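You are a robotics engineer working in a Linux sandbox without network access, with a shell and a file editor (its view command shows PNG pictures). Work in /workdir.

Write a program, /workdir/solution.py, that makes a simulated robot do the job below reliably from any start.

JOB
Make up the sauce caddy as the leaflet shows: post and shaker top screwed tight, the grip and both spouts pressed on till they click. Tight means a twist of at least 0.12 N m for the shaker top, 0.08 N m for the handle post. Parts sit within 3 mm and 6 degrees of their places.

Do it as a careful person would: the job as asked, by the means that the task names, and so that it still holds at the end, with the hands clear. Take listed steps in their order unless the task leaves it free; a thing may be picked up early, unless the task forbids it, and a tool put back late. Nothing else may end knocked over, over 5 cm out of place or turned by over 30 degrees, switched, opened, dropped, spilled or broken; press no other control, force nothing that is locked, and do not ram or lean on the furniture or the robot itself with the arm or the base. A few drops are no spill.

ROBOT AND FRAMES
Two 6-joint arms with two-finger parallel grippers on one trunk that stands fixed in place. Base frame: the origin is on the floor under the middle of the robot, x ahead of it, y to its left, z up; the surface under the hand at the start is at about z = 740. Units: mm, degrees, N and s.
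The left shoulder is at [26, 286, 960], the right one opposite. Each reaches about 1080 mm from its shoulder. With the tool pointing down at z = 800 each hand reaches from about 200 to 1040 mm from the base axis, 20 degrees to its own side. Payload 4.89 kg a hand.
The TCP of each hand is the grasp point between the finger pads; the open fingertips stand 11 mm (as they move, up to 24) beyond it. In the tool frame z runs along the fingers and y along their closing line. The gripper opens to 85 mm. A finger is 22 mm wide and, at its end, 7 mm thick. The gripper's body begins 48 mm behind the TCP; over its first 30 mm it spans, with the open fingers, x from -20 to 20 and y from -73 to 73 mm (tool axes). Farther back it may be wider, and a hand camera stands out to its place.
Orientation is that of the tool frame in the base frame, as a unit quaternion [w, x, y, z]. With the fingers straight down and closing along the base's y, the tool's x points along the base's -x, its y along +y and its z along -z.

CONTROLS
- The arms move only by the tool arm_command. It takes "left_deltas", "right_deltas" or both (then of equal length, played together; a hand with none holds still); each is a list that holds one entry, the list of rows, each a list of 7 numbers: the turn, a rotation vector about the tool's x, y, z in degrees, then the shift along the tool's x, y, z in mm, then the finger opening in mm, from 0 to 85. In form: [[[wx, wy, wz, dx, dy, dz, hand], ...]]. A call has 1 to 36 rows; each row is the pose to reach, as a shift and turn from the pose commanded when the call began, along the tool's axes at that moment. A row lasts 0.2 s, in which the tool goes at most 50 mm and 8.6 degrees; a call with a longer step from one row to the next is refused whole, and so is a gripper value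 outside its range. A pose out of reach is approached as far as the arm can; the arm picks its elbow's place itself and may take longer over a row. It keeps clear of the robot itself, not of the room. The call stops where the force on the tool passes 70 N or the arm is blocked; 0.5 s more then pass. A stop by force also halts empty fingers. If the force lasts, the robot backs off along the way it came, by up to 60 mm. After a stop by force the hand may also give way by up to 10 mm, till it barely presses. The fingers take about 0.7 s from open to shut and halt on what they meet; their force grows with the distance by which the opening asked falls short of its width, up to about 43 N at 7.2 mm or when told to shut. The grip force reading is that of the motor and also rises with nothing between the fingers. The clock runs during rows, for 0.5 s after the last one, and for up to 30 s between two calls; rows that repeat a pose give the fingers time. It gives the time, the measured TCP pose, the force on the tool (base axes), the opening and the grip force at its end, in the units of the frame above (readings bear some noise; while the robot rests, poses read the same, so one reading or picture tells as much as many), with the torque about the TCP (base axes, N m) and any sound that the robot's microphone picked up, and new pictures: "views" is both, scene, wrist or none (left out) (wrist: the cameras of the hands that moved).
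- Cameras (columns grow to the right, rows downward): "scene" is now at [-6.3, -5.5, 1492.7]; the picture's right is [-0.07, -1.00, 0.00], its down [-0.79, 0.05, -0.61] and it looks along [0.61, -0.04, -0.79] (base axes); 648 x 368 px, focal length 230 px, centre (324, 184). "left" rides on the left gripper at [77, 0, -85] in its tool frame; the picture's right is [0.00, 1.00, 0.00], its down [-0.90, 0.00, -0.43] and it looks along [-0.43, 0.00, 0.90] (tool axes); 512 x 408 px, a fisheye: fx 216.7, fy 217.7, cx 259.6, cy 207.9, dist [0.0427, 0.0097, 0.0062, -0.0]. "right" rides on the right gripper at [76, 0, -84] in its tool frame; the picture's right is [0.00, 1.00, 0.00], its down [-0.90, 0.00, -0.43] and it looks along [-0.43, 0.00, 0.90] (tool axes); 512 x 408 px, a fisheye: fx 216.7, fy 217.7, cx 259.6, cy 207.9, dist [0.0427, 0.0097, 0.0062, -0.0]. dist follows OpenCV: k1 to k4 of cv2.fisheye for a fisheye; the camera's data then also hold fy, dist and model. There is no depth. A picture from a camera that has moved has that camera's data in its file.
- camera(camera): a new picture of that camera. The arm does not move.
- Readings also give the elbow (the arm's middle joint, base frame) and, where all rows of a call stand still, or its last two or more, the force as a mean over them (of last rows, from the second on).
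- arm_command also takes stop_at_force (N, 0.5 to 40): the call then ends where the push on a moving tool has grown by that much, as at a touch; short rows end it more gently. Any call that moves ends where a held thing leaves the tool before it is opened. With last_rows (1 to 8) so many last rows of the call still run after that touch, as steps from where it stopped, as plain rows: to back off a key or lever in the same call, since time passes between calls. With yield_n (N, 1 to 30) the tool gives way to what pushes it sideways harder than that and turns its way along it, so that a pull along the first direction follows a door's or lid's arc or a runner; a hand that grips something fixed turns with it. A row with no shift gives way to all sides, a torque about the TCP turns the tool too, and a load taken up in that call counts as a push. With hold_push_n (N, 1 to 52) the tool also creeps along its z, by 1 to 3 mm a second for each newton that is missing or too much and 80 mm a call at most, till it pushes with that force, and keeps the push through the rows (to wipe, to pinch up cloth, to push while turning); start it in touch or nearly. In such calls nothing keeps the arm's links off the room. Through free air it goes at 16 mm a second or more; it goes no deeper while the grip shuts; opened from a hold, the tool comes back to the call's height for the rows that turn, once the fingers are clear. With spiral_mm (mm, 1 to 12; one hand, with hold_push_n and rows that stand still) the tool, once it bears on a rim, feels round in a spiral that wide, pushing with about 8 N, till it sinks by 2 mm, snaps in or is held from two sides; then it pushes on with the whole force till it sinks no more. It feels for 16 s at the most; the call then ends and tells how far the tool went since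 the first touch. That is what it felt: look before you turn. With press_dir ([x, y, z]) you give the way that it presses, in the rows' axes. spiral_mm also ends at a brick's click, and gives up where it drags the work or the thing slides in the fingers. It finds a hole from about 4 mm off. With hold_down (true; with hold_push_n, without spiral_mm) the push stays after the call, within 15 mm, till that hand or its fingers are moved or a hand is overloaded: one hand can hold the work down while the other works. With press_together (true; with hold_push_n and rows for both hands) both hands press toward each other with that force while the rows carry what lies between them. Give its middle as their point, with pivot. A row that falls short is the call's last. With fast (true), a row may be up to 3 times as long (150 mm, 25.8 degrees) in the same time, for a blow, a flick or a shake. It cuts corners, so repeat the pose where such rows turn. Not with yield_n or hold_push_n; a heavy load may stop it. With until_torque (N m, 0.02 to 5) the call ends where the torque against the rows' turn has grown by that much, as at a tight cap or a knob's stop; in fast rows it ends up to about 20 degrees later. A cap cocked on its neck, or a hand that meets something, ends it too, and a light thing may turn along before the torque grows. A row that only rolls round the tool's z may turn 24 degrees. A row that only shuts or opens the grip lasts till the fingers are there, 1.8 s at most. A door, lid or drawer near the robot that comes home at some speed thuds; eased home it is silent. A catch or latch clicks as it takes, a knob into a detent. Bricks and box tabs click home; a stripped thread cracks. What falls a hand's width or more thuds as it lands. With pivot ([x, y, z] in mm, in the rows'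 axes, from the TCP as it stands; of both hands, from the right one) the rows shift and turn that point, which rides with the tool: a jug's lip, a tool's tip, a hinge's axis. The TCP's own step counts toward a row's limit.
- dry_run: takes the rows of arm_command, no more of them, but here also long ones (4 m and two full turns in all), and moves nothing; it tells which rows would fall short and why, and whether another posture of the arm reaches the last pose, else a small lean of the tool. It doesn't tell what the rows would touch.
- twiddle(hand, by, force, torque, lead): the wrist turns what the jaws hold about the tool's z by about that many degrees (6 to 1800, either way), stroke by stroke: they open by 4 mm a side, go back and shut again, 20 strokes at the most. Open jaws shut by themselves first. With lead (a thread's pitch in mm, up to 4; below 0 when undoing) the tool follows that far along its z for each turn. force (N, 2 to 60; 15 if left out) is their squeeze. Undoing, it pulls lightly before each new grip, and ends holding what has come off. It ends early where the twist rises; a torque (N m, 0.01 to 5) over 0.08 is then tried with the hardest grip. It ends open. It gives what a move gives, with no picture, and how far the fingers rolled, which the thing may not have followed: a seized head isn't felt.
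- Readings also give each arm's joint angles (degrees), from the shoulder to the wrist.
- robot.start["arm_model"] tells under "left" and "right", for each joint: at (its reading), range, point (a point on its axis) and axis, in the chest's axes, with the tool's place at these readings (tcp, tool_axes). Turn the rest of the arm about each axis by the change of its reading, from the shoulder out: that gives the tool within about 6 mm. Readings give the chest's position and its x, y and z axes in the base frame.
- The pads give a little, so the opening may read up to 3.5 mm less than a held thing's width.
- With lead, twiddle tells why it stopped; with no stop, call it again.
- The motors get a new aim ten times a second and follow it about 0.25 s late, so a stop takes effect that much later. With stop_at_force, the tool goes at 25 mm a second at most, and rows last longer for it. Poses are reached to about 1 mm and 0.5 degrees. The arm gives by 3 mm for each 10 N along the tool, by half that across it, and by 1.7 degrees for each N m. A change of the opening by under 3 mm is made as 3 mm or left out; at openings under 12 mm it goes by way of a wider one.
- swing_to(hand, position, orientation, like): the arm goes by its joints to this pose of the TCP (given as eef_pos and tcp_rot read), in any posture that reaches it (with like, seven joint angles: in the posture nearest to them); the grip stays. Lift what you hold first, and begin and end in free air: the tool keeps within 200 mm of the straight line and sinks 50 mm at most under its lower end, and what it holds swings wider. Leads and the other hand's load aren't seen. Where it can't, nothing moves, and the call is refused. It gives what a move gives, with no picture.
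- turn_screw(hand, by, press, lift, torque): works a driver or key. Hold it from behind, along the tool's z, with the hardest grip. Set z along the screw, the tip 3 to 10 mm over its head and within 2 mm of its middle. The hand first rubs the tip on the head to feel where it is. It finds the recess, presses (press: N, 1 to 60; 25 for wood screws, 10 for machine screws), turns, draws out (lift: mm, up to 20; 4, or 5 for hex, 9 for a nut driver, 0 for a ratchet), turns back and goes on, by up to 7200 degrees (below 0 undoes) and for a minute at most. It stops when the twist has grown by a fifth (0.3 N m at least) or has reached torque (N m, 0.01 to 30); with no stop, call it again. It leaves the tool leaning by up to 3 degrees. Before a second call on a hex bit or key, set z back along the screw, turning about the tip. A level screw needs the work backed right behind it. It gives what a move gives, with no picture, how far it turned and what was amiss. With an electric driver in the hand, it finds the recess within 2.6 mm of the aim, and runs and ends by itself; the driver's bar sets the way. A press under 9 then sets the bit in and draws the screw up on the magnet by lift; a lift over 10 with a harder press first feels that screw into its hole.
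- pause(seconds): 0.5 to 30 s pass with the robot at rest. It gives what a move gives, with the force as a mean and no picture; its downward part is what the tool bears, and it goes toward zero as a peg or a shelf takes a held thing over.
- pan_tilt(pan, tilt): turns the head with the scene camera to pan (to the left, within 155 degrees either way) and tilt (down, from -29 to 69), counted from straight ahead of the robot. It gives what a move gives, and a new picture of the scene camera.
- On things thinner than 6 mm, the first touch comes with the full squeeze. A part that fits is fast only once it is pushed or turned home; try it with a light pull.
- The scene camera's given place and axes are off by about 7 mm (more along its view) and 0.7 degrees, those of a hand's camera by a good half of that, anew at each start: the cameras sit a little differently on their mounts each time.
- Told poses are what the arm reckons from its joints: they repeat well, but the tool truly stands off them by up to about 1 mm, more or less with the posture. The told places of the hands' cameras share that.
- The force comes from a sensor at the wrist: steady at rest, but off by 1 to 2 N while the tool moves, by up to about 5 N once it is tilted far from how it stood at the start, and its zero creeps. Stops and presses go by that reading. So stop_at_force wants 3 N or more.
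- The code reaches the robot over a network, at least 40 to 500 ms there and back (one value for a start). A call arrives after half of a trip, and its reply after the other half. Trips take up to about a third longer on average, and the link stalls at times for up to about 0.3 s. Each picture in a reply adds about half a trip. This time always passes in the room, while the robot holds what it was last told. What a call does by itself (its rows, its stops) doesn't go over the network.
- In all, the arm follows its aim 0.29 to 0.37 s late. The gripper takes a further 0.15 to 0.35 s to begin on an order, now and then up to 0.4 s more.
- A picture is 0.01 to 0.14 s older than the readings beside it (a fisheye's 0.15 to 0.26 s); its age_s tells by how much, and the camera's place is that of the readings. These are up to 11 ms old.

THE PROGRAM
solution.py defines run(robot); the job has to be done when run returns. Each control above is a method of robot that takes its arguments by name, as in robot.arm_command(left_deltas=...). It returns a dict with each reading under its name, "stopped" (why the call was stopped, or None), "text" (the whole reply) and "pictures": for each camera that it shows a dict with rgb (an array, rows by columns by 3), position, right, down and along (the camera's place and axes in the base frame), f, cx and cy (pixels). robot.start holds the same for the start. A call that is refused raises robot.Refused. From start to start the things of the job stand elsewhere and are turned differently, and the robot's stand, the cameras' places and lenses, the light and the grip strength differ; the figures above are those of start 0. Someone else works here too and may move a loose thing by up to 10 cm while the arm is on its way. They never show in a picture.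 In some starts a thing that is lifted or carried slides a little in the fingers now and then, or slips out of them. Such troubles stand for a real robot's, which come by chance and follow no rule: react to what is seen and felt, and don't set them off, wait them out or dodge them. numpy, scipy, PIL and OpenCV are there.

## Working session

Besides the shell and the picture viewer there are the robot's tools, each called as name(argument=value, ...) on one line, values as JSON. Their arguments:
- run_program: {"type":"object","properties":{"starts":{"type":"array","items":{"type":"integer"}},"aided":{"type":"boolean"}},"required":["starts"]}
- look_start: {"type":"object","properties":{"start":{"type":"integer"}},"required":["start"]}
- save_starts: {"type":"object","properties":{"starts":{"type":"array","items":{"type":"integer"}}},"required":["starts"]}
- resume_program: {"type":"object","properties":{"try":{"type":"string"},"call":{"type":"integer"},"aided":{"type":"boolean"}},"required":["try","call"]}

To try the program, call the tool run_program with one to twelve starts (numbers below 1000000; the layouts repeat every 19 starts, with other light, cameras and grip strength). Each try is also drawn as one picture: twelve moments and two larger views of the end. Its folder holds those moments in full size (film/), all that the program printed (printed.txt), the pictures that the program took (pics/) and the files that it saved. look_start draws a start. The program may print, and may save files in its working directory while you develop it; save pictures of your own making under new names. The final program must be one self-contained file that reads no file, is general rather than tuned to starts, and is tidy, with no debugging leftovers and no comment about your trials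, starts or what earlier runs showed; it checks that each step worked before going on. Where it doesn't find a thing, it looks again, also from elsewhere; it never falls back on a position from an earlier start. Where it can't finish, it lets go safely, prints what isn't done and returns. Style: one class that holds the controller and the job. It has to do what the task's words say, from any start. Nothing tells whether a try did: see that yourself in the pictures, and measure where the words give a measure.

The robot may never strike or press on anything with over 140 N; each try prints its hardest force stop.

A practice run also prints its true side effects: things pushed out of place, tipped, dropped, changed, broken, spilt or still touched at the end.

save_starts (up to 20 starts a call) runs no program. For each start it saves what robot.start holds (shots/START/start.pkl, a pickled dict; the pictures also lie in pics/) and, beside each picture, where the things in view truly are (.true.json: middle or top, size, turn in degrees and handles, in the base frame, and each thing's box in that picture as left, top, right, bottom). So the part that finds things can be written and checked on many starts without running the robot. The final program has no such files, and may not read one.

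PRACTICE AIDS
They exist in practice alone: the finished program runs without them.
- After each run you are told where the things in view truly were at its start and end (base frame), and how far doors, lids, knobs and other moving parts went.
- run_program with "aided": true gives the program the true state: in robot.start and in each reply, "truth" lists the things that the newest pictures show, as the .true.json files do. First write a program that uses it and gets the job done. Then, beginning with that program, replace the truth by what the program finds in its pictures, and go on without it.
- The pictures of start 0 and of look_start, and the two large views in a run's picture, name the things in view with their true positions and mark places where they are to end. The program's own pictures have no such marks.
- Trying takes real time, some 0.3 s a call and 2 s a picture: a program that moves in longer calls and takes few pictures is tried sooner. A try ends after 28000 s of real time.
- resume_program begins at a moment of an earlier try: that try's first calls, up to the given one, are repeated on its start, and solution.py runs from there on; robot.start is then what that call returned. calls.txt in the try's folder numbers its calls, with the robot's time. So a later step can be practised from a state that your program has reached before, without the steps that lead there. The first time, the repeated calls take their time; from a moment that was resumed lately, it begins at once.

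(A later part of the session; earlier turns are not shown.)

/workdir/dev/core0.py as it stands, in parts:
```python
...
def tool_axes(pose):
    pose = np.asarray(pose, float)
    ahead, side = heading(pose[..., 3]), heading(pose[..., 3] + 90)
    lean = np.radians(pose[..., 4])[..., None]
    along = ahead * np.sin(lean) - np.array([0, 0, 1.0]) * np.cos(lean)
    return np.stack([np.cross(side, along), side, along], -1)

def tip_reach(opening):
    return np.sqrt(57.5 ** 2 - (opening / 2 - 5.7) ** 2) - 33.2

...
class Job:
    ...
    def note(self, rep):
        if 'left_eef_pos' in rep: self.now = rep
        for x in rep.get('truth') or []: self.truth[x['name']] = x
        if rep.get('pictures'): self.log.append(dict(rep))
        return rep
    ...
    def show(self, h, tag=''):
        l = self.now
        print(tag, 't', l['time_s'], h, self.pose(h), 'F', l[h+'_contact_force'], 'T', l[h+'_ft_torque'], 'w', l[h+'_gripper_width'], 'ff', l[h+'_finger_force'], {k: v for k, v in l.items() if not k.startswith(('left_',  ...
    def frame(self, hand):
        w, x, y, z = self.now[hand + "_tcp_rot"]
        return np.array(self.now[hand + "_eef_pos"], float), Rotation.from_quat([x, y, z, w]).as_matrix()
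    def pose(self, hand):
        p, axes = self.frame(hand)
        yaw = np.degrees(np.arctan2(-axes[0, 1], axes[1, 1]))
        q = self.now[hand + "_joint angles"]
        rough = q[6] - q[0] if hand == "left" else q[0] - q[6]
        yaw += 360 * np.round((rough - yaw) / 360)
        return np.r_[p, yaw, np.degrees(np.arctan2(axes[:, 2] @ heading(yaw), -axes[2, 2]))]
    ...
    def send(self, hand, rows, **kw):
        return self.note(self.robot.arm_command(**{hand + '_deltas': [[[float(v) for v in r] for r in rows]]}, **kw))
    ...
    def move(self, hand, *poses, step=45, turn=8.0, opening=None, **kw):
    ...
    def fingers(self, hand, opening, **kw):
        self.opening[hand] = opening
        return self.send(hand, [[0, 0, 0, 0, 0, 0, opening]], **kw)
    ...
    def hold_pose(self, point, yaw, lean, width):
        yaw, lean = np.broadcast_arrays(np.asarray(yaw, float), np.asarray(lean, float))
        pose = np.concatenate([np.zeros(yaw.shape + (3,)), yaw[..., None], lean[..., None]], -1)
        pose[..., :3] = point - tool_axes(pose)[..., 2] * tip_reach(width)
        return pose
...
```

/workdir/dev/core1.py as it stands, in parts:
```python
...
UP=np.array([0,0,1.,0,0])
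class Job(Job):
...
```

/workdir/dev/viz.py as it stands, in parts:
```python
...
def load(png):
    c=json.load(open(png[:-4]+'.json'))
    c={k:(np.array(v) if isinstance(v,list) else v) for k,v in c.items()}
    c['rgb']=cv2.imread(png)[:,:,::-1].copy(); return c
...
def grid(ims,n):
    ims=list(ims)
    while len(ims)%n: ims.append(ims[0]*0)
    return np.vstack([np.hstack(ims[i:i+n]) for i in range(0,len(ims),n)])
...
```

resume_program(try="runs/018_start0", call=245, aided=true)

```text
start 0: the program ran to its end; ended at 459 s after 52 calls; force stops 0; side effects: sc pepper top is still touched; picture: runs/019_start0/film.png
truly, at the start (base frame, mm): wooden caddy middle [530.0, -11.0, 761.0], turned -90.0 degrees; soy bottle middle [740.0, -281.0, 794.0], turned -55.0 degrees; vinegar bottle middle [633.0, -261.0, 799.0], turned 88.0 degrees; chilli pot middle [384.0, 34.0, 766.0], turned -115.0 degrees; pepper shaker middle [565.0, 235.0, 776.0], turned 20.0 degrees; toothpick holder middle [425.0, 200.0, 776.0], turned 49.0 degrees; chilli pot lid middle [457.0, -292.0, 754.0], turned -19.0 degrees; handle post middle [566.0, -269.0, 751.0], turned 98.0 degrees; handle grip middle [390.0, -135.0, 753.0], turned -117.0 degrees; red spout middle [408.0, -205.0, 756.0], turned 28.0 degrees; yellow spout middle [342.0, -40.0, 756.0], turned -79.0 degrees; shaker top middle [495.0, 226.0, 749.0], turned -170.0 degrees; caddy leaflet middle [712.0, 62.0, 883.0], turned -88.0 degrees; clay lid middle [545.0, -463.0, 754.0], turned -90.0 degrees; tea strainer middle [545.0, -550.0, 765.0], turned -90.0 degrees; clay cup middle [545.0, -636.0, 765.0], turned -90.0 degrees
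truly, at the end (base frame, mm): wooden caddy middle [531.0, -11.0, 761.0], turned -90.0 degrees; soy bottle middle [562.0, 57.0, 804.0], turned -86.0 degrees; vinegar bottle middle [562.0, -79.0, 809.0], turned 43.0 degrees; chilli pot middle [500.0, 57.0, 776.0], turned -145.0 degrees; pepper shaker middle [502.0, -10.0, 787.0], turned -106.0 degrees; toothpick holder middle [501.0, -79.0, 786.0], turned 79.0 degrees; chilli pot lid middle [457.0, -292.0, 754.0], turned -19.0 degrees; handle post middle [561.0, -11.0, 843.0], turned -53.0 degrees; handle grip middle [561.0, -11.0, 918.0], turned -117.0 degrees; red spout middle [562.0, 57.0, 865.0], turned -18.0 degrees; yellow spout middle [562.0, -79.0, 875.0], turned -142.0 degrees; shaker top middle [502.0, -10.0, 823.0], turned -86.0 degrees; caddy leaflet middle [712.0, 62.0, 883.0], turned -88.0 degrees; tea strainer middle [545.0, -550.0, 765.0], turned -90.0 degrees; tea tray middle [360.0, -605.0, 747.0], turned 0.0 degrees; clay lid middle [545.0, -463.0, 754.0], turned -90.0 degrees
00 top -65.0 0 shaker -96.0 rel 31.0  
touch yaw 52.1 tip [501.02 -11.44 830.72] w 25.6 ff 0 [-0.4 -0.3  1. ] Tz 0.000 top -65.0 0 shaker -96.0 rel 31.0  stopped in row 6 (le
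push 25 yaw 52.1 tip [501.52 -11.64 829.72] w 27.2 ff 4 [-3.1  0.5 24.9] Tz 0.010 top -65.0 0 shaker -96.0 rel 31.0  
   turn yaw 46.1 tip [501.02 -12.03 829.62] w 27.2 ff 6 [-2.9 -0.5 22.8] Tz 0.050 top -66.0 0 shaker -97.0 rel 31.0  
   turn yaw 40.1 tip [500.46 -12.42 831.32] w 20.8 ff 16 [-6.   1.2 29.2] Tz -0.010 top -68.0 0 shaker -98.0 rel 30.0  
   turn yaw 34.1 tip [501.04 -11.49 829.72] w 27.6 ff 19 [-6.2  2.5 27.6] Tz 0.070 top -71.0 1 shaker -100.0 rel 29.0  
touch yaw 52.0 tip [500.96 -11.32 830.52] w 26.0 ff 0 [-0.6  0.3  0.7] Tz 0.000 top -68.0 0 shaker -97.0 rel 29.0  stopped in row 4 (le
push 35 yaw 52.0 tip [501.56 -11.52 829.82] w 28.0 ff 10 [-5.3  1.7 35.4] Tz -0.010 top -68.0 0 shaker -97.0 rel 29.0  
   turn yaw 46.2 tip [501.12 -12.13 830.12] w 25.2 ff 7 [-4.7  0.9 33.5] Tz 0.060 top -69.0 0 shaker -98.0 rel 29.0  
   turn yaw 40.6 tip [500.67 -12.21 830.12] w 25.6 ff 7 [-6.8 -0.8 34.3] Tz 0.050 top -70.0 1 shaker -99.0 rel 29.0  
   turn yaw 34.3 tip [499.66 -12.47 830.22] w 25.6 ff 7 [-8.4 -0.1 36.5] Tz 0.090 top -71.0 1 shaker -101.0 rel 30.0  
touch yaw 51.8 tip [501.64 -10.28 830.32] w 26.8 ff 1 [-0.3 -0.3  0.7] Tz -0.010 top -71.0 0 shaker -100.0 rel 29.0  stopped in row 5 (le
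push 45 yaw 51.8 tip [502.66 -10.72 829.42] w 26.8 ff 12 [-5.6  2.5 45.9] Tz -0.050 top -71.0 0 shaker -100.0 rel 29.0  
   turn yaw 45.9 tip [501.83 -10.94 829.22] w 28.8 ff 11 [-5.7  1.8 43.2] Tz -0.030 top -73.0 0 shaker -100.0 rel 27.0  
   turn yaw 40.3 tip [501.48 -11.26 829.62] w 26.0 ff 11 [-6.7  0.5 44.4] Tz 0.120 top -76.0 1 shaker -101.0 rel 25.0  
   turn yaw 34.4 tip [501.56 -11.13 829.62] w 26.0 ff 11 [-8.3  2.1 45.9] Tz 0.110 top -81.0 1 shaker -102.0 rel 21.0  
touch yaw 52.0 tip [500.92 -10.24 831.02] w 25.6 ff 0 [-0.2 -0.2  0.4] Tz -0.010 top -81.0 0 shaker -102.0 rel 21.0  stopped in row 4 (le
push 45 yaw 52.0 tip [502.12 -11.64 830.12] w 24.0 ff 31 [-6.7  5.1 45.7] Tz 0.000 top -81.0 1 shaker -102.0 rel 21.0  
   turn yaw 46.2 tip [501.78 -11.97 829.92] w 24.4 ff 33 [-8.9  3.1 49.9] Tz 0.000 top -83.0 1 shaker -102.0 rel 19.0  
   turn yaw 40.3 tip [501.17 -11.91 829.42] w 28.0 ff 11 [-7.5  0.5 47. ] Tz 0.120 top -84.0 1 shaker -103.0 rel 19.0  
   turn yaw 34.4 tip [500.86 -11.88 829.72] w 26.4 ff 11 [-9.8  1.  45.2] Tz 0.100 top -85.0 1 shaker -105.0 rel 20.0
```

```bash
cd /workdir && cat runs/019_start0/printed.txt | cut -c1-230
```

```text
start yaw 60.0 tip [500.72 -10.66 819.44] w 44.8 ff 0 [-0.1  0.2  0.1] Tz 0.000 top -65.0 0 shaker -96.0 rel 31.0  
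touch yaw 52.1 tip [501.02 -11.44 830.72] w 25.6 ff 0 [-0.4 -0.3  1. ] Tz 0.000 top -65.0 0 shaker -96.0 rel 31.0  stopped in row 6 (le
push 25 yaw 52.1 tip [501.52 -11.64 829.72] w 27.2 ff 4 [-3.1  0.5 24.9] Tz 0.010 top -65.0 0 shaker -96.0 rel 31.0  
   turn yaw 46.1 tip [501.02 -12.03 829.62] w 27.2 ff 6 [-2.9 -0.5 22.8] Tz 0.050 top -66.0 0 shaker -97.0 rel 31.0  
   turn yaw 40.1 tip [500.46 -12.42 831.32] w 20.8 ff 16 [-6.   1.2 29.2] Tz -0.010 top -68.0 0 shaker -98.0 rel 30.0  
   turn yaw 34.1 tip [501.04 -11.49 829.72] w 27.6 ff 19 [-6.2  2.5 27.6] Tz 0.070 top -71.0 1 shaker -100.0 rel 29.0  
touch yaw 52.0 tip [500.96 -11.32 830.52] w 26.0 ff 0 [-0.6  0.3  0.7] Tz 0.000 top -68.0 0 shaker -97.0 rel 29.0  stopped in row 4 (le
push 35 yaw 52.0 tip [501.56 -11.52 829.82] w 28.0 ff 10 [-5.3  1.7 35.4] Tz -0.010 top -68.0 0 shaker -97.0 rel 29.0  
   turn yaw 46.2 tip [501.12 -12.13 830.12] w 25.2 ff 7 [-4.7  0.9 33.5] Tz 0.060 top -69.0 0 shaker -98.0 rel 29.0  
   turn yaw 40.6 tip [500.67 -12.21 830.12] w 25.6 ff 7 [-6.8 -0.8 34.3] Tz 0.050 top -70.0 1 shaker -99.0 rel 29.0  
   turn yaw 34.3 tip [499.66 -12.47 830.22] w 25.6 ff 7 [-8.4 -0.1 36.5] Tz 0.090 top -71.0 1 shaker -101.0 rel 30.0  
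touch yaw 51.8 tip [501.64 -10.28 830.32] w 26.8 ff 1 [-0.3 -0.3  0.7] Tz -0.010 top -71.0 0 shaker -100.0 rel 29.0  stopped in row 5 (le
push 45 yaw 51.8 tip [502.66 -10.72 829.42] w 26.8 ff 12 [-5.6  2.5 45.9] Tz -0.050 top -71.0 0 shaker -100.0 rel 29.0  
   turn yaw 45.9 tip [501.83 -10.94 829.22] w 28.8 ff 11 [-5.7  1.8 43.2] Tz -0.030 top -73.0 0 shaker -100.0 rel 27.0  
   turn yaw 40.3 tip [501.48 -11.26 829.62] w 26.0 ff 11 [-6.7  0.5 44.4] Tz 0.120 top -76.0 1 shaker -101.0 rel 25.0  
   turn yaw 34.4 tip [501.56 -11.13 829.62] w 26.0 ff 11 [-8.3  2.1 45.9] Tz 0.110 top -81.0 1 shaker -102.0 rel 21.0  
touch yaw 52.0 tip [500.92 -10.24 831.02] w 25.6 ff 0 [-0.2 -0.2  0.4] Tz -0.010 top -81.0 0 shaker -102.0 rel 21.0  stopped in row 4 (le
push 45 yaw 52.0 tip [502.12 -11.64 830.12] w 24.0 ff 31 [-6.7  5.1 45.7] Tz 0.000 top -81.0 1 shaker -102.0 rel 21.0  
   turn yaw 46.2 tip [501.78 -11.97 829.92] w 24.4 ff 33 [-8.9  3.1 49.9] Tz 0.000 top -83.0 1 shaker -102.0 rel 19.0  
   turn yaw 40.3 tip [501.17 -11.91 829.42] w 28.0 ff 11 [-7.5  0.5 47. ] Tz 0.120 top -84.0 1 shaker -103.0 rel 19.0  
   turn yaw 34.4 tip [500.86 -11.88 829.72] w 26.4 ff 11 [-9.8  1.  45.2] Tz 0.100 top -85.0 1 shaker -105.0 rel 20.0  
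```

```bash
cd /workdir && cat > dev/e12.py <<'EOF'
def run(robot):
    j=Job(robot); h='left'; j.opening[h]=45
    j.note(robot.camera(camera='scene'))
    def turn(by,op,step=8,lift=0,still=0,**kw):
        p,R=j.frame(h); down=R.T@[0,0,-1]; n=max(1,int(np.ceil(abs(by)/step)))
        rows=[[*(down*by*(i+1)/n),*(-down*lift),op] for i in range(n)]
        rows+=rows[-1:]*still
        if 'hold_push_n' in kw: kw['press_dir']=[float(v) for v in down]
        return j.send(h,rows,pivot=[0,0,float(tip_reach(35))],**kw)
    def rep(tag):
        l=j.now; p,R=j.frame(h); F=np.array(l[h+'_contact_force']); T=np.array(l[h+'_ft_torque']); arm=R[:,2]*tip_reach(35)/1000
        j.note(robot.camera(camera='scene')); t=j.truth['shaker top']; s=j.truth['pepper shaker']
        print(tag,'yaw %.1f tip %s w %.1f'%(j.pose(h)[3],p+arm*1000,l[h+'_gripper_width']),F,'Tz %.3f axis %.3f'%(T[2],(T-np.cross(arm,F))[2]),'top',t['yaw'],t['tilt'],'shaker',s['yaw'],'rel',(t['yaw']-s['yaw'])%360,j.truth['wooden caddy']['centre'][:2],l.get('heard',''),(l['stopped'] or '')[:20])
    rep('start')
    c=np.array([501.,-10.8,818.6])
    def regrip():
        f=j.now[h+'_contact_force'][2]
        turn(0,0,lift=0.41*f); j.fingers(h,45)
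        j.move(h,*[j.hold_pose(c,y,20,35) for y in np.arange(j.pose(h)[3]+7.5,60,7.5)],j.hold_pose(c,60,20,35),turn=8.4)
        j.fingers(h,0)
    j.fingers(h,0)
    for off in (0,2,3.5,5,6.5):
        p,R=j.frame(h)
        j.send(h,[[0,0,0,*(R.T@[0,off*k/3,0]),0] for k in (1,2,3)])
        turn(0,0,still=5,hold_push_n=12); rep('off %.1f'%off)
        for k in range(2): turn(40,0,hold_push_n=12); rep('   turn')
        p,R=j.frame(h); j.send(h,[[0,0,0,*(R.T@[0,-off*k/3,0]),0] for k in (1,2,3)])
        regrip()
EOF
cat dev/core0.py dev/core1.py dev/e12.py > solution.py
```

```text
(no output)
```

resume_program(try="runs/018_start0", call=245, aided=true)

```text
start 0: the program ran to its end; ended at 490 s after 63 calls; force stops 0; side effects: sc pepper top is still touched; picture: runs/020_start0/film.png
truly, at the start (base frame, mm): wooden caddy middle [530.0, -11.0, 761.0], turned -90.0 degrees; soy bottle middle [740.0, -281.0, 794.0], turned -55.0 degrees; vinegar bottle middle [633.0, -261.0, 799.0], turned 88.0 degrees; chilli pot middle [384.0, 34.0, 766.0], turned -115.0 degrees; pepper shaker middle [565.0, 235.0, 776.0], turned 20.0 degrees; toothpick holder middle [425.0, 200.0, 776.0], turned 49.0 degrees; chilli pot lid middle [457.0, -292.0, 754.0], turned -19.0 degrees; handle post middle [566.0, -269.0, 751.0], turned 98.0 degrees; handle grip middle [390.0, -135.0, 753.0], turned -117.0 degrees; red spout middle [408.0, -205.0, 756.0], turned 28.0 degrees; yellow spout middle [342.0, -40.0, 756.0], turned -79.0 degrees; shaker top middle [495.0, 226.0, 749.0], turned -170.0 degrees; caddy leaflet middle [712.0, 62.0, 883.0], turned -88.0 degrees; clay lid middle [545.0, -463.0, 754.0], turned -90.0 degrees; tea strainer middle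 [545.0, -550.0, 765.0], turned -90.0 degrees; clay cup middle [545.0, -636.0, 765.0], turned -90.0 degrees
truly, at the end (base frame, mm): wooden caddy middle [531.0, -11.0, 761.0], turned -90.0 degrees; soy bottle middle [561.0, 57.0, 804.0], turned -86.0 degrees; vinegar bottle middle [561.0, -78.0, 809.0], turned 43.0 degrees; chilli pot middle [500.0, 57.0, 776.0], turned -145.0 degrees; pepper shaker middle [500.0, -11.0, 787.0], turned -122.0 degrees; toothpick holder middle [500.0, -79.0, 786.0], turned 79.0 degrees; chilli pot lid middle [457.0, -292.0, 754.0], turned -19.0 degrees; handle post middle [561.0, -11.0, 843.0], turned -53.0 degrees; handle grip middle [561.0, -11.0, 918.0], turned -117.0 degrees; red spout middle [561.0, 57.0, 865.0], turned -18.0 degrees; yellow spout middle [561.0, -78.0, 875.0], turned -142.0 degrees; shaker top middle [501.0, -12.0, 823.0], turned -100.0 degrees; caddy leaflet middle [712.0, 62.0, 883.0], turned -88.0 degrees; tea strainer middle [545.0, -550.0, 765.0], turned -90.0 degrees; tea tray middle [360.0, -605.0, 747.0], turned 0.0 degrees; clay lid middle [545.0, -463.0, 754.0], turned -90.0 degrees
start yaw 60.0 tip [500.72 -10.66 819.44] w 44.8 [-0.1  0.2  0.1] Tz 0.000 axis -0.001 top -65.0 0 shaker -96.0 rel 31.0 [531.0, -11.0]  
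off 0.0 yaw 60.0 tip [501.21 -11.47 819.37] w 34.8 [-1.9  2.3 12.4] Tz 0.010 axis -0.012 top -65.0 0 shaker -96.0 rel 31.0 [531.0, -11.0]  
   turn yaw 20.4 tip [501.36 -11.69 818.91] w 34.8 [-0.2 -1.2 12.3] Tz 0.110 axis 0.119 top -104.0 0 shaker -135.0 rel 31.0 [531.0, -11.0]  
   turn yaw -19.8 tip [501.51 -11.22 818.83] w 34.8 [-0.6  0.4 12.3] Tz 0.150 axis 0.149 top -144.0 0 shaker -175.0 rel 31.0 [531.0, -11.0]  
off 2.0 yaw 60.1 tip [500.8   -9.33 818.1 ] w 34.8 [-1.8 -0.3 12. ] Tz 0.010 axis -0.001 top -144.0 0 shaker -175.0 rel 31.0 [531.0, -11.0]  
   turn yaw 20.4 tip [500.8   -9.34 818.02] w 34.8 [-3.2 -2.1 10.6] Tz 0.110 axis 0.117 top 176.0 0 shaker 145.0 rel 31.0 [531.0, -11.0]  
   turn yaw -19.8 tip [500.72  -9.72 818.02] w 34.8 [-4.  -3.5 11.3] Tz 0.160 axis 0.197 top 136.0 1 shaker 105.0 rel 31.0 [531.0, -11.0]  
off 3.5 yaw 60.3 tip [500.94  -8.83 818.97] w 34.8 [-2.  -1.9 11.6] Tz 0.010 axis 0.004 top 136.0 2 shaker 105.0 rel 31.0 [531.0, -11.0]  
   turn yaw 20.5 tip [500.36  -9.43 818.75] w 34.8 [-2.  -5.2 10.4] Tz 0.110 axis 0.144 top 97.0 2 shaker 67.0 rel 30.0 [531.0, -11.0]  
   turn yaw -19.5 tip [500.47  -9.14 818.27] w 34.8 [-4.2 -3.8 13.6] Tz 0.120 axis 0.161 top 58.0 1 shaker 29.0 rel 29.0 [531.0, -11.0]  
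off 5.0 yaw 59.9 tip [501.95  -7.89 818.73] w 34.8 [-0.4 -2.4 11.9] Tz 0.000 axis 0.008 top 57.0 2 shaker 28.0 rel 29.0 [531.0, -11.0]  
   turn yaw 20.4 tip [501.52  -8.66 818.21] w 34.8 [-0.6 -5.4 11.1] Tz 0.090 axis 0.129 top 18.0 2 shaker -9.0 rel 27.0 [531.0, -11.0]  
   turn yaw -19.5 tip [500.87  -8.91 817.79] w 34.8 [-3.  -7.1 12. ] Tz 0.120 axis 0.180 top -22.0 1 shaker -45.0 rel 23.0 [531.0, -11.0]  
off 6.5 yaw 59.8 tip [501.15  -6.06 818.69] w 34.4 [-0.5 -3.5 12.3] Tz -0.010 axis 0.001 top -22.0 4 shaker -45.0 rel 23.0 [531.0, -11.0]  
   turn yaw 20.6 tip [501.26  -6.91 818.1 ] w 34.4 [ 0.6 -6.1 11.1] Tz 0.150 axis 0.197 top -60.0 3 shaker -83.0 rel 23.0 [531.0, -11.0]  
   turn yaw -19.5 tip [501.19  -7.52 817.98] w 34.4 [-2.2 -7.2 12.1] Tz 0.170 axis 0.228 top -99.0 3 shaker -122.0 rel 23.0 [531.0, -11.0]
```

```bash
cd /workdir && cat runs/020_start0/printed.txt | cut -c1-230
```

```text
start yaw 60.0 tip [500.72 -10.66 819.44] w 44.8 [-0.1  0.2  0.1] Tz 0.000 axis -0.001 top -65.0 0 shaker -96.0 rel 31.0 [531.0, -11.0]  
off 0.0 yaw 60.0 tip [501.21 -11.47 819.37] w 34.8 [-1.9  2.3 12.4] Tz 0.010 axis -0.012 top -65.0 0 shaker -96.0 rel 31.0 [531.0, -11.0]  
   turn yaw 20.4 tip [501.36 -11.69 818.91] w 34.8 [-0.2 -1.2 12.3] Tz 0.110 axis 0.119 top -104.0 0 shaker -135.0 rel 31.0 [531.0, -11.0]  
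   turn yaw -19.8 tip [501.51 -11.22 818.83] w 34.8 [-0.6  0.4 12.3] Tz 0.150 axis 0.149 top -144.0 0 shaker -175.0 rel 31.0 [531.0, -11.0]  
off 2.0 yaw 60.1 tip [500.8   -9.33 818.1 ] w 34.8 [-1.8 -0.3 12. ] Tz 0.010 axis -0.001 top -144.0 0 shaker -175.0 rel 31.0 [531.0, -11.0]  
   turn yaw 20.4 tip [500.8   -9.34 818.02] w 34.8 [-3.2 -2.1 10.6] Tz 0.110 axis 0.117 top 176.0 0 shaker 145.0 rel 31.0 [531.0, -11.0]  
   turn yaw -19.8 tip [500.72  -9.72 818.02] w 34.8 [-4.  -3.5 11.3] Tz 0.160 axis 0.197 top 136.0 1 shaker 105.0 rel 31.0 [531.0, -11.0]  
off 3.5 yaw 60.3 tip [500.94  -8.83 818.97] w 34.8 [-2.  -1.9 11.6] Tz 0.010 axis 0.004 top 136.0 2 shaker 105.0 rel 31.0 [531.0, -11.0]  
   turn yaw 20.5 tip [500.36  -9.43 818.75] w 34.8 [-2.  -5.2 10.4] Tz 0.110 axis 0.144 top 97.0 2 shaker 67.0 rel 30.0 [531.0, -11.0]  
   turn yaw -19.5 tip [500.47  -9.14 818.27] w 34.8 [-4.2 -3.8 13.6] Tz 0.120 axis 0.161 top 58.0 1 shaker 29.0 rel 29.0 [531.0, -11.0]  
off 5.0 yaw 59.9 tip [501.95  -7.89 818.73] w 34.8 [-0.4 -2.4 11.9] Tz 0.000 axis 0.008 top 57.0 2 shaker 28.0 rel 29.0 [531.0, -11.0]  
   turn yaw 20.4 tip [501.52  -8.66 818.21] w 34.8 [-0.6 -5.4 11.1] Tz 0.090 axis 0.129 top 18.0 2 shaker -9.0 rel 27.0 [531.0, -11.0]  
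   turn yaw -19.5 tip [500.87  -8.91 817.79] w 34.8 [-3.  -7.1 12. ] Tz 0.120 axis 0.180 top -22.0 1 shaker -45.0 rel 23.0 [531.0, -11.0]  
off 6.5 yaw 59.8 tip [501.15  -6.06 818.69] w 34.4 [-0.5 -3.5 12.3] Tz -0.010 axis 0.001 top -22.0 4 shaker -45.0 rel 23.0 [531.0, -11.0]  
   turn yaw 20.6 tip [501.26  -6.91 818.1 ] w 34.4 [ 0.6 -6.1 11.1] Tz 0.150 axis 0.197 top -60.0 3 shaker -83.0 rel 23.0 [531.0, -11.0]  
   turn yaw -19.5 tip [501.19  -7.52 817.98] w 34.4 [-2.2 -7.2 12.1] Tz 0.170 axis 0.228 top -99.0 3 shaker -122.0 rel 23.0 [531.0, -11.0]  
```

```bash
cd /workdir && cat > dev/e13.py <<'EOF'
def run(robot):
    j=Job(robot); h='left'; j.opening[h]=45
    def rep(tag):
        l=j.now; p,R=j.frame(h); F=np.array(l[h+'_contact_force']); T=np.array(l[h+'_ft_torque'])
        j.note(robot.camera(camera='left')); t=j.truth['shaker top']; s=j.truth['pepper shaker']
        print(tag,'yaw %.1f'%(j.pose(h)[3]),F,'Tz %.3f'%(T[2]),'top',t['centre'],t['yaw'],t['tilt'],'shaker',s['yaw'],'rel',(t['yaw']-s['yaw'])%360,l.get('heard',''),(l['stopped'] or '')[:20])
    j.fingers(h,0)
    c=np.array([430.,-60,930])
    j.move(h,j.pose(h)+UP*140,j.hold_pose(c+[0,0,30],0,20,35),j.hold_pose(c,-90,20,35)); rep('out')
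    t=np.array(j.truth['shaker top']['centre']); b=t-[0,0,9+63-36]
    g=j.hold_pose(b+[0,9,-5],90,60,36); back=g.copy(); back[:3]-=tool_axes(g)[:,2]*60
    j.move('right',[430,-300,1020,90,0],back,opening=60); j.show('right','back')
    j.move('right',g,step=5,stop_at_force=6); j.fingers('right',0); j.show('right','shut')
    j.fingers(h,50); rep('handed'); t=np.array(j.truth['shaker top']['centre'])
    j.move(h,j.hold_pose(t-[0,0,7],-70,0,35),step=10); j.fingers(h,0); rep('start')
    for k in range(12):
        j.send(h,[[0,0,-2,0,0,0,0],[0,0,-4,0,0,0,0]]); rep('-4')
    for k in range(24):
        j.send(h,[[0,0,2,0,0,0,0],[0,0,4,0,0,0,0]]); rep('+4')
EOF
cat dev/core0.py dev/core1.py dev/e13.py > solution.py
```

```text
(no output)
```

resume_program(try="runs/018_start0", call=245, aided=true)

```text
start 0: the program ran to its end; ended at 477 s after 83 calls; force stops 0; side effects: sc pepper is still touched; sc pepper top is still touched; picture: runs/021_start0/film.png
truly, at the start (base frame, mm): wooden caddy middle [530.0, -11.0, 761.0], turned -90.0 degrees; soy bottle middle [740.0, -281.0, 794.0], turned -55.0 degrees; vinegar bottle middle [633.0, -261.0, 799.0], turned 88.0 degrees; chilli pot middle [384.0, 34.0, 766.0], turned -115.0 degrees; pepper shaker middle [565.0, 235.0, 776.0], turned 20.0 degrees; toothpick holder middle [425.0, 200.0, 776.0], turned 49.0 degrees; chilli pot lid middle [457.0, -292.0, 754.0], turned -19.0 degrees; handle post middle [566.0, -269.0, 751.0], turned 98.0 degrees; handle grip middle [390.0, -135.0, 753.0], turned -117.0 degrees; red spout middle [408.0, -205.0, 756.0], turned 28.0 degrees; yellow spout middle [342.0, -40.0, 756.0], turned -79.0 degrees; shaker top middle [495.0, 226.0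, 749.0], turned -170.0 degrees; caddy leaflet middle [712.0, 62.0, 883.0], turned -88.0 degrees; clay lid middle [545.0, -463.0, 754.0], turned -90.0 degrees; tea strainer middle [545.0, -550.0, 765.0], turned -90.0 degrees; clay cup middle [545.0, -636.0, 765.0], turned -90.0 degrees
truly, at the end (base frame, mm): wooden caddy middle [531.0, -11.0, 761.0], turned -90.0 degrees; soy bottle middle [561.0, 57.0, 804.0], turned -86.0 degrees; vinegar bottle middle [561.0, -79.0, 809.0], turned 43.0 degrees; chilli pot middle [500.0, 57.0, 776.0], turned -145.0 degrees; pepper shaker middle [430.0, -60.0, 896.0], turned 114.0 degrees; toothpick holder middle [500.0, -79.0, 786.0], turned 79.0 degrees; chilli pot lid middle [457.0, -292.0, 754.0], turned -19.0 degrees; handle post middle [561.0, -11.0, 843.0], turned -53.0 degrees; handle grip middle [561.0, -11.0, 918.0], turned -117.0 degrees; red spout middle [561.0, 57.0, 865.0], turned -18.0 degrees; yellow spout middle [561.0, -79.0, 875.0], turned -142.0 degrees; shaker top middle [430.0, -61.0, 933.0], turned 133.0 degrees; caddy leaflet middle [712.0, 62.0, 883.0], turned -88.0 degrees
2.3] Tz -0.040 top [430.0, -60.0, 933.0] -171.0 1 shaker 115.0 rel 74.0  
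-4 yaw -22.3 [-0.1  2.6  2.6] Tz -0.010 top [430.0, -61.0, 933.0] -167.0 0 shaker 115.0 rel 78.0  
+4 yaw -25.9 [-0.5  0.7  0.9] Tz 0.010 top [430.0, -60.0, 933.0] -170.0 1 shaker 114.0 rel 76.0  
+4 yaw -30.0 [-0.6  2.2  2. ] Tz 0.000 top [430.0, -60.0, 933.0] -174.0 0 shaker 115.0 rel 71.0  
+4 yaw -34.2 [-0.4  0.5  1.4] Tz 0.010 top [430.0, -60.0, 933.0] -179.0 1 shaker 114.0 rel 67.0  
+4 yaw -38.2 [-0.5  0.8  1. ] Tz 0.010 top [430.0, -60.0, 933.0] 177.0 1 shaker 114.0 rel 63.0  
+4 yaw -42.1 [-0.8  2.   2.1] Tz 0.010 top [430.0, -61.0, 932.0] 173.0 1 shaker 114.0 rel 59.0  
+4 yaw -46.1 [-0.7  0.3  1.2] Tz 0.010 top [430.0, -60.0, 933.0] 169.0 1 shaker 114.0 rel 55.0  
+4 yaw -50.1 [-0.3  2.5  0.5] Tz 0.010 top [430.0, -61.0, 933.0] 166.0 1 shaker 114.0 rel 52.0  
+4 yaw -54.0 [-0.6  0.9  1. ] Tz 0.030 top [430.0, -60.0, 933.0] 161.0 1 shaker 114.0 rel 47.0  
+4 yaw -58.0 [-0.5  0.2  0.7] Tz 0.050 top [430.0, -60.0, 933.0] 158.0 1 shaker 114.0 rel 44.0  
+4 yaw -61.8 [-0.4  0.2  2. ] Tz 0.090 top [430.0, -60.0, 932.0] 154.0 1 shaker 114.0 rel 40.0  
+4 yaw -65.8 [-0.2 -0.3  0.6] Tz 0.120 top [430.0, -60.0, 933.0] 150.0 1 shaker 114.0 rel 36.0  
+4 yaw -69.6 [-0.4 -0.5  0. ] Tz 0.160 top [430.0, -60.0, 932.0] 146.0 0 shaker 114.0 rel 32.0  
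+4 yaw -73.9 [-0.3 -0.2  0. ] Tz 0.180 top [430.0, -60.0, 932.0] 142.0 0 shaker 114.0 rel 28.0  
+4 yaw -77.9 [-0.6 -0.2  0.4] Tz 0.190 top [430.0, -60.0, 932.0] 138.0 0 shaker 114.0 rel 24.0  
+4 yaw -81.9 [-0.6  0.1  0.3] Tz 0.210 top [430.0, -61.0, 932.0] 134.0 0 shaker 114.0 rel 20.0  
+4 yaw -85.1 [-0.4 -0.1  0.3] Tz 0.580 top [430.0, -61.0, 932.0] 133.0 1 shaker 113.0 rel 20.0  
+4 yaw -89.4 [-0.5 -0.3 -0.1] Tz 0.460 top [430.0, -61.0, 933.0] 133.0 1 shaker 113.0 rel 20.0  
+4 yaw -93.2 [-0.6  0.4  0.3] Tz 0.390 top [430.0, -61.0, 932.0] 133.0 1 shaker 114.0 rel 19.0  
+4 yaw -97.4 [-0.5  0.  -0.5] Tz 0.290 top [430.0, -61.0, 932.0] 133.0 1 shaker 114.0 rel 19.0  
+4 yaw -101.6 [-0.7 -0.2 -0.1] Tz 0.340 top [430.0, -61.0, 932.0] 133.0 1 shaker 114.0 rel 19.0  
+4 yaw -105.3 [ 1.1 -0.3 -0.3] Tz 0.480 top [430.0, -61.0, 933.0] 133.0 0 shaker 113.0 rel 20.0  
+4 yaw -109.2 [0.4 0.5 0.5] Tz 0.520 top [430.0, -61.0, 933.0] 133.0 1 shaker 113.0 rel 20.0  
+4 yaw -113.3 [0.7 0.1 0.1] Tz 0.450 top [430.0, -61.0, 933.0] 133.0 0 shaker 114.0 rel 19.0  
+4 yaw -117.6 [1.5 0.9 0.1] Tz 0.290 top [430.0, -60.0, 933.0] 133.0 0 shaker 114.0 rel 19.0
```

```bash
cd /workdir && cat runs/021_start0/printed.txt | cut -c1-230
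```

```text
out yaw -90.0 [-0.7 -0.5 -0.5] Tz 0.040 top [430.0, -61.0, 933.0] 145.0 1 shaker 114.0 rel 31.0  
back t 426.0 right [ 430.3  -123.9   933.2    90.1    60.02] F [0.3, -0.5, 2.1] T [-0.21, -0.04, 0.01] w 60.4 ff 0.1 {} 
shut t 431.1 right [429.2  -72.3  903.4   90.08  60.09] F [-1.3, -1.3, 2.3] T [-0.18, -0.06, -0.03] w 35.6 ff 42.2 {} 
handed yaw -89.9 [-0.5 -0.7  0.1] Tz 0.030 top [430.0, -61.0, 933.0] 145.0 1 shaker 114.0 rel 31.0  
start yaw -70.3 [0.1 0.  0.2] Tz -0.010 top [430.0, -60.0, 933.0] 145.0 1 shaker 115.0 rel 30.0  
-4 yaw -66.6 [0.2 2.6 0.1] Tz -0.150 top [430.0, -61.0, 933.0] 149.0 1 shaker 115.0 rel 34.0  
-4 yaw -62.3 [-0.3  1.1  1.8] Tz -0.110 top [430.0, -60.0, 932.0] 153.0 1 shaker 115.0 rel 38.0  
-4 yaw -58.2 [0.  2.1 0.3] Tz -0.090 top [430.0, -61.0, 933.0] 157.0 1 shaker 115.0 rel 42.0  
-4 yaw -54.1 [0.4 1.6 1. ] Tz -0.050 top [430.0, -60.0, 933.0] 161.0 1 shaker 115.0 rel 46.0  
-4 yaw -50.1 [-0.3  0.8  2.4] Tz -0.040 top [430.0, -60.0, 932.0] 165.0 1 shaker 115.0 rel 50.0  
-4 yaw -46.5 [-0.2  2.1  0.5] Tz -0.030 top [430.0, -61.0, 933.0] 169.0 1 shaker 115.0 rel 54.0  
-4 yaw -42.3 [-0.3  0.7  2.3] Tz -0.050 top [430.0, -60.0, 932.0] 173.0 1 shaker 115.0 rel 58.0  
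-4 yaw -38.1 [-0.2  2.5  2.3] Tz -0.030 top [430.0, -61.0, 932.0] 177.0 1 shaker 115.0 rel 62.0  
-4 yaw -34.6 [-0.4  2.7  1.2] Tz -0.040 top [430.0, -61.0, 933.0] -179.0 1 shaker 115.0 rel 66.0  
-4 yaw -30.4 [0.  0.3 0. ] Tz -0.030 top [430.0, -60.0, 933.0] -175.0 0 shaker 115.0 rel 70.0  
-4 yaw -26.4 [-0.2  1.2  2.3] Tz -0.040 top [430.0, -60.0, 933.0] -171.0 1 shaker 115.0 rel 74.0  
-4 yaw -22.3 [-0.1  2.6  2.6] Tz -0.010 top [430.0, -61.0, 933.0] -167.0 0 shaker 115.0 rel 78.0  
+4 yaw -25.9 [-0.5  0.7  0.9] Tz 0.010 top [430.0, -60.0, 933.0] -170.0 1 shaker 114.0 rel 76.0  
+4 yaw -30.0 [-0.6  2.2  2. ] Tz 0.000 top [430.0, -60.0, 933.0] -174.0 0 shaker 115.0 rel 71.0  
+4 yaw -34.2 [-0.4  0.5  1.4] Tz 0.010 top [430.0, -60.0, 933.0] -179.0 1 shaker 114.0 rel 67.0  
+4 yaw -38.2 [-0.5  0.8  1. ] Tz 0.010 top [430.0, -60.0, 933.0] 177.0 1 shaker 114.0 rel 63.0  
+4 yaw -42.1 [-0.8  2.   2.1] Tz 0.010 top [430.0, -61.0, 932.0] 173.0 1 shaker 114.0 rel 59.0  
+4 yaw -46.1 [-0.7  0.3  1.2] Tz 0.010 top [430.0, -60.0, 933.0] 169.0 1 shaker 114.0 rel 55.0  
+4 yaw -50.1 [-0.3  2.5  0.5] Tz 0.010 top [430.0, -61.0, 933.0] 166.0 1 shaker 114.0 rel 52.0  
+4 yaw -54.0 [-0.6  0.9  1. ] Tz 0.030 top [430.0, -60.0, 933.0] 161.0 1 shaker 114.0 rel 47.0  
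+4 yaw -58.0 [-0.5  0.2  0.7] Tz 0.050 top [430.0, -60.0, 933.0] 158.0 1 shaker 114.0 rel 44.0  
+4 yaw -61.8 [-0.4  0.2  2. ] Tz 0.090 top [430.0, -60.0, 932.0] 154.0 1 shaker 114.0 rel 40.0  
+4 yaw -65.8 [-0.2 -0.3  0.6] Tz 0.120 top [430.0, -60.0, 933.0] 150.0 1 shaker 114.0 rel 36.0  
+4 yaw -69.6 [-0.4 -0.5  0. ] Tz 0.160 top [430.0, -60.0, 932.0] 146.0 0 shaker 114.0 rel 32.0  
+4 yaw -73.9 [-0.3 -0.2  0. ] Tz 0.180 top [430.0, -60.0, 932.0] 142.0 0 shaker 114.0 rel 28.0  
+4 yaw -77.9 [-0.6 -0.2  0.4] Tz 0.190 top [430.0, -60.0, 932.0] 138.0 0 shaker 114.0 rel 24.0  
+4 yaw -81.9 [-0.6  0.1  0.3] Tz 0.210 top [430.0, -61.0, 932.0] 134.0 0 shaker 114.0 rel 20.0  
+4 yaw -85.1 [-0.4 -0.1  0.3] Tz 0.580 top [430.0, -61.0, 932.0] 133.0 1 shaker 113.0 rel 20.0  
+4 yaw -89.4 [-0.5 -0.3 -0.1] Tz 0.460 top [430.0, -61.0, 933.0] 133.0 1 shaker 113.0 rel 20.0  
+4 yaw -93.2 [-0.6  0.4  0.3] Tz 0.390 top [430.0, -61.0, 932.0] 133.0 1 shaker 114.0 rel 19.0  
+4 yaw -97.4 [-0.5  0.  -0.5] Tz 0.290 top [430.0, -61.0, 932.0] 133.0 1 shaker 114.0 rel 19.0  
+4 yaw -101.6 [-0.7 -0.2 -0.1] Tz 0.340 top [430.0, -61.0, 932.0] 133.0 1 shaker 114.0 rel 19.0  
+4 yaw -105.3 [ 1.1 -0.3 -0.3] Tz 0.480 top [430.0, -61.0, 933.0] 133.0 0 shaker 113.0 rel 20.0  
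+4 yaw -109.2 [0.4 0.5 0.5] Tz 0.520 top [430.0, -61.0, 933.0] 133.0 1 shaker 113.0 rel 20.0  
+4 yaw -113.3 [0.7 0.1 0.1] Tz 0.450 top [430.0, -61.0, 933.0] 133.0 0 shaker 114.0 rel 19.0  
+4 yaw -117.6 [1.5 0.9 0.1] Tz 0.290 top [430.0, -60.0, 933.0] 133.0 0 shaker 114.0 rel 19.0  
```

```bash
cd /workdir && python3 - <<'EOF'
import json,pickle,numpy as np
for s in range(19):
    T={t['name']:t for f in ('scene','left','right') for t in json.load(open(f'shots/{s}/pics/000_{f}.true.json'))['things']}
    st=pickle.load(open(f'shots/{s}/start.pkl','rb'))
    xs=np.array([t['centre'][:2] for n,t in T.items() if n in ('soy bottle','vinegar bottle','chilli pot','pepper shaker','toothpick holder','chilli pot lid','handle post','handle grip','red spout','yellow spout','shaker top')])
    print(s,'caddy',T['wooden caddy']['centre'][:2],T['wooden caddy']['yaw'],'leaflet',T['caddy leaflet']['centre'][:2],T['caddy leaflet']['yaw'],len(xs),xs.min(0),xs.max(0),st['left_eef_pos'],st['right_eef_pos'])
EOF
```

```text
0 caddy [530.0, -11.0] -90.0 leaflet [712.0, 62.0] -88.0 11 [ 342. -292.] [740. 235.] [642.9, 135.3, 1008.2] [558.3, -365.6, 1037.5]
1 caddy [593.0, -119.0] -89.0 leaflet [758.0, -70.0] -88.0 11 [ 353. -411.] [759. 154.] [557.8, 54.7, 1055.3] [537.5, -428.1, 1009.8]
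2 caddy [707.0, 1.0] -93.0 leaflet [866.0, 45.0] -90.0 11 [ 487. -360.] [781. 229.] [657.1, 253.0, 1048.5] [657.9, -367.2, 1004.4]
3 caddy [697.0, -31.0] -90.0 leaflet [865.0, 62.0] -91.0 11 [ 521. -293.] [803. 249.] [545.2, 130.4, 1080.2] [610.6, -280.4, 1034.8]
4 caddy [603.0, 58.0] -87.0 leaflet [803.0, 13.0] -85.0 11 [ 453. -318.] [809. 341.] [533.7, 172.2, 1067.6] [623.8, -288.8, 1067.8]
5 caddy [730.0, -44.0] -109.0 leaflet [922.0, 14.0] -89.0 11 [ 576. -386.] [816. 230.] [549.6, 109.9, 992.7] [611.6, -363.8, 1066.1]
6 caddy [623.0, -4.0] 90.0 leaflet [820.0, 100.0] -90.0 11 [ 458. -307.] [827. 312.] [597.0, 230.5, 1094.7] [612.2, -266.9, 1013.0]
7 caddy [436.0, -67.0] -175.0 leaflet [716.0, -55.0] -90.0 11 [ 367. -424.] [594. 176.] [646.3, 37.9, 1006.6] [523.4, -448.6, 1026.0]
8 caddy [515.0, 19.0] 174.0 leaflet [716.0, 45.0] -90.0 11 [ 332. -341.] [630. 295.] [533.5, 171.7, 1031.1] [643.2, -257.7, 1041.7]
Traceback (most recent call last):
  File "<stdin>", line 6, in <module>
KeyError: 'caddy leaflet'
```

```bash
cd /workdir && python3 - <<'EOF'
import json,pickle,numpy as np
for s in range(9,19):
    T={t['name']:t for f in ('scene','left','right') for t in json.load(open(f'shots/{s}/pics/000_{f}.true.json'))['things']}
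    st=pickle.load(open(f'shots/{s}/start.pkl','rb'))
    xs=np.array([t['centre'][:2] for n,t in T.items() if n in ('soy bottle','vinegar bottle','chilli pot','pepper shaker','toothpick holder','chilli pot lid','handle post','handle grip','red spout','yellow spout','shaker top')])
    L=T.get('caddy leaflet',{'centre':[0,0],'yaw':0})
    print(s,'caddy',T['wooden caddy']['centre'][:2],T['wooden caddy']['yaw'],'leaflet',L['centre'][:2],L['yaw'],len(xs),xs.min(0),xs.max(0),st['left_eef_pos'],st['right_eef_pos'])
print(st.keys()); print(st['pictures']['left'].keys()); print(st['left_tcp_rot'], st['head pan, tilt'])
import cv2,sys
sys.path.insert(0,'dev')
from viz import *
ims=[cv2.imread(f'shots/{s}/pics/000_scene.png')[40:340,124:524] for s in range(19)]
cv2.imwrite('/tmp/a.png',grid(ims,5))
EOF
```

```text
9 caddy [645.0, -20.0] -88.0 leaflet [0, 0] 0 11 [ 446. -328.] [794. 293.] [560.3, 213.3, 1085.1] [658.6, -392.8, 1036.1]
10 caddy [436.0, -39.0] 98.0 leaflet [692.0, 18.0] -90.0 11 [ 333. -409.] [718. 245.] [544.9, 129.8, 1007.5] [591.7, -404.8, 1034.1]
11 caddy [712.0, -24.0] -99.0 leaflet [915.0, 28.0] -90.0 11 [ 539. -350.] [868. 224.] [572.0, 182.5, 1089.1] [572.8, -379.2, 1090.9]
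12 caddy [681.0, -47.0] -69.0 leaflet [866.0, 45.0] -90.0 11 [ 486. -355.] [828. 287.] [582.5, 319.9, 1061.3] [543.6, -137.1, 1072.7]
13 caddy [579.0, 52.0] -103.0 leaflet [762.0, 132.0] -89.0 11 [ 372. -230.] [675. 350.] [697.8, 308.6, 1047.5] [626.6, -268.3, 1029.1]
14 caddy [697.0, -89.0] -95.0 leaflet [866.0, -5.0] -90.0 11 [ 511. -365.] [890. 224.] [544.4, 133.4, 1080.1] [596.9, -336.7, 1092.5]
15 caddy [687.0, -67.0] -2.0 leaflet [0, 0] 0 11 [ 540. -327.] [782. 212.] [549.4, 109.9, 1077.3] [691.4, -339.3, 995.8]
16 caddy [687.0, -75.0] -90.0 leaflet [852.0, -29.0] -88.0 11 [ 512. -391.] [866. 161.] [602.4, 147.0, 1034.2] [569.0, -447.2, 1078.9]
17 caddy [641.0, -78.0] 3.0 leaflet [861.0, 157.0] -90.0 11 [ 489. -230.] [880. 402.] [550.2, 104.8, 1051.1] [619.8, -301.1, 1060.0]
18 caddy [716.0, -11.0] -98.0 leaflet [915.0, 74.0] -90.0 11 [ 541. -321.] [940. 206.] [633.2, 227.1, 1070.6] [498.0, -258.2, 1087.5]
dict_keys(['stopped', 'text', 'time_s', 'left_eef_pos', 'left_tcp_rot', 'left_contact_force', 'left_ft_torque', 'left_gripper_width', 'left_finger_force', 'left_joint angles', 'left_elbow', 'right_eef_pos', 'right_tcp_rot', 'right_contact_force', 'right_ft_torque', 'right_gripper_width', 'right_finger_force', 'right_joint angles', 'right_elbow', 'chest position', 'chest axes', 'head pan, tilt', 'pictures', 'arm_model'])
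dict_keys(['position', 'right', 'down', 'along', 'f', 'cx', 'cy', 'fy', 'dist', 'model', 'age_s', 'rgb'])
[0.0, 0.0, 1.0, 0.0] [-1.4, 45.5]
```

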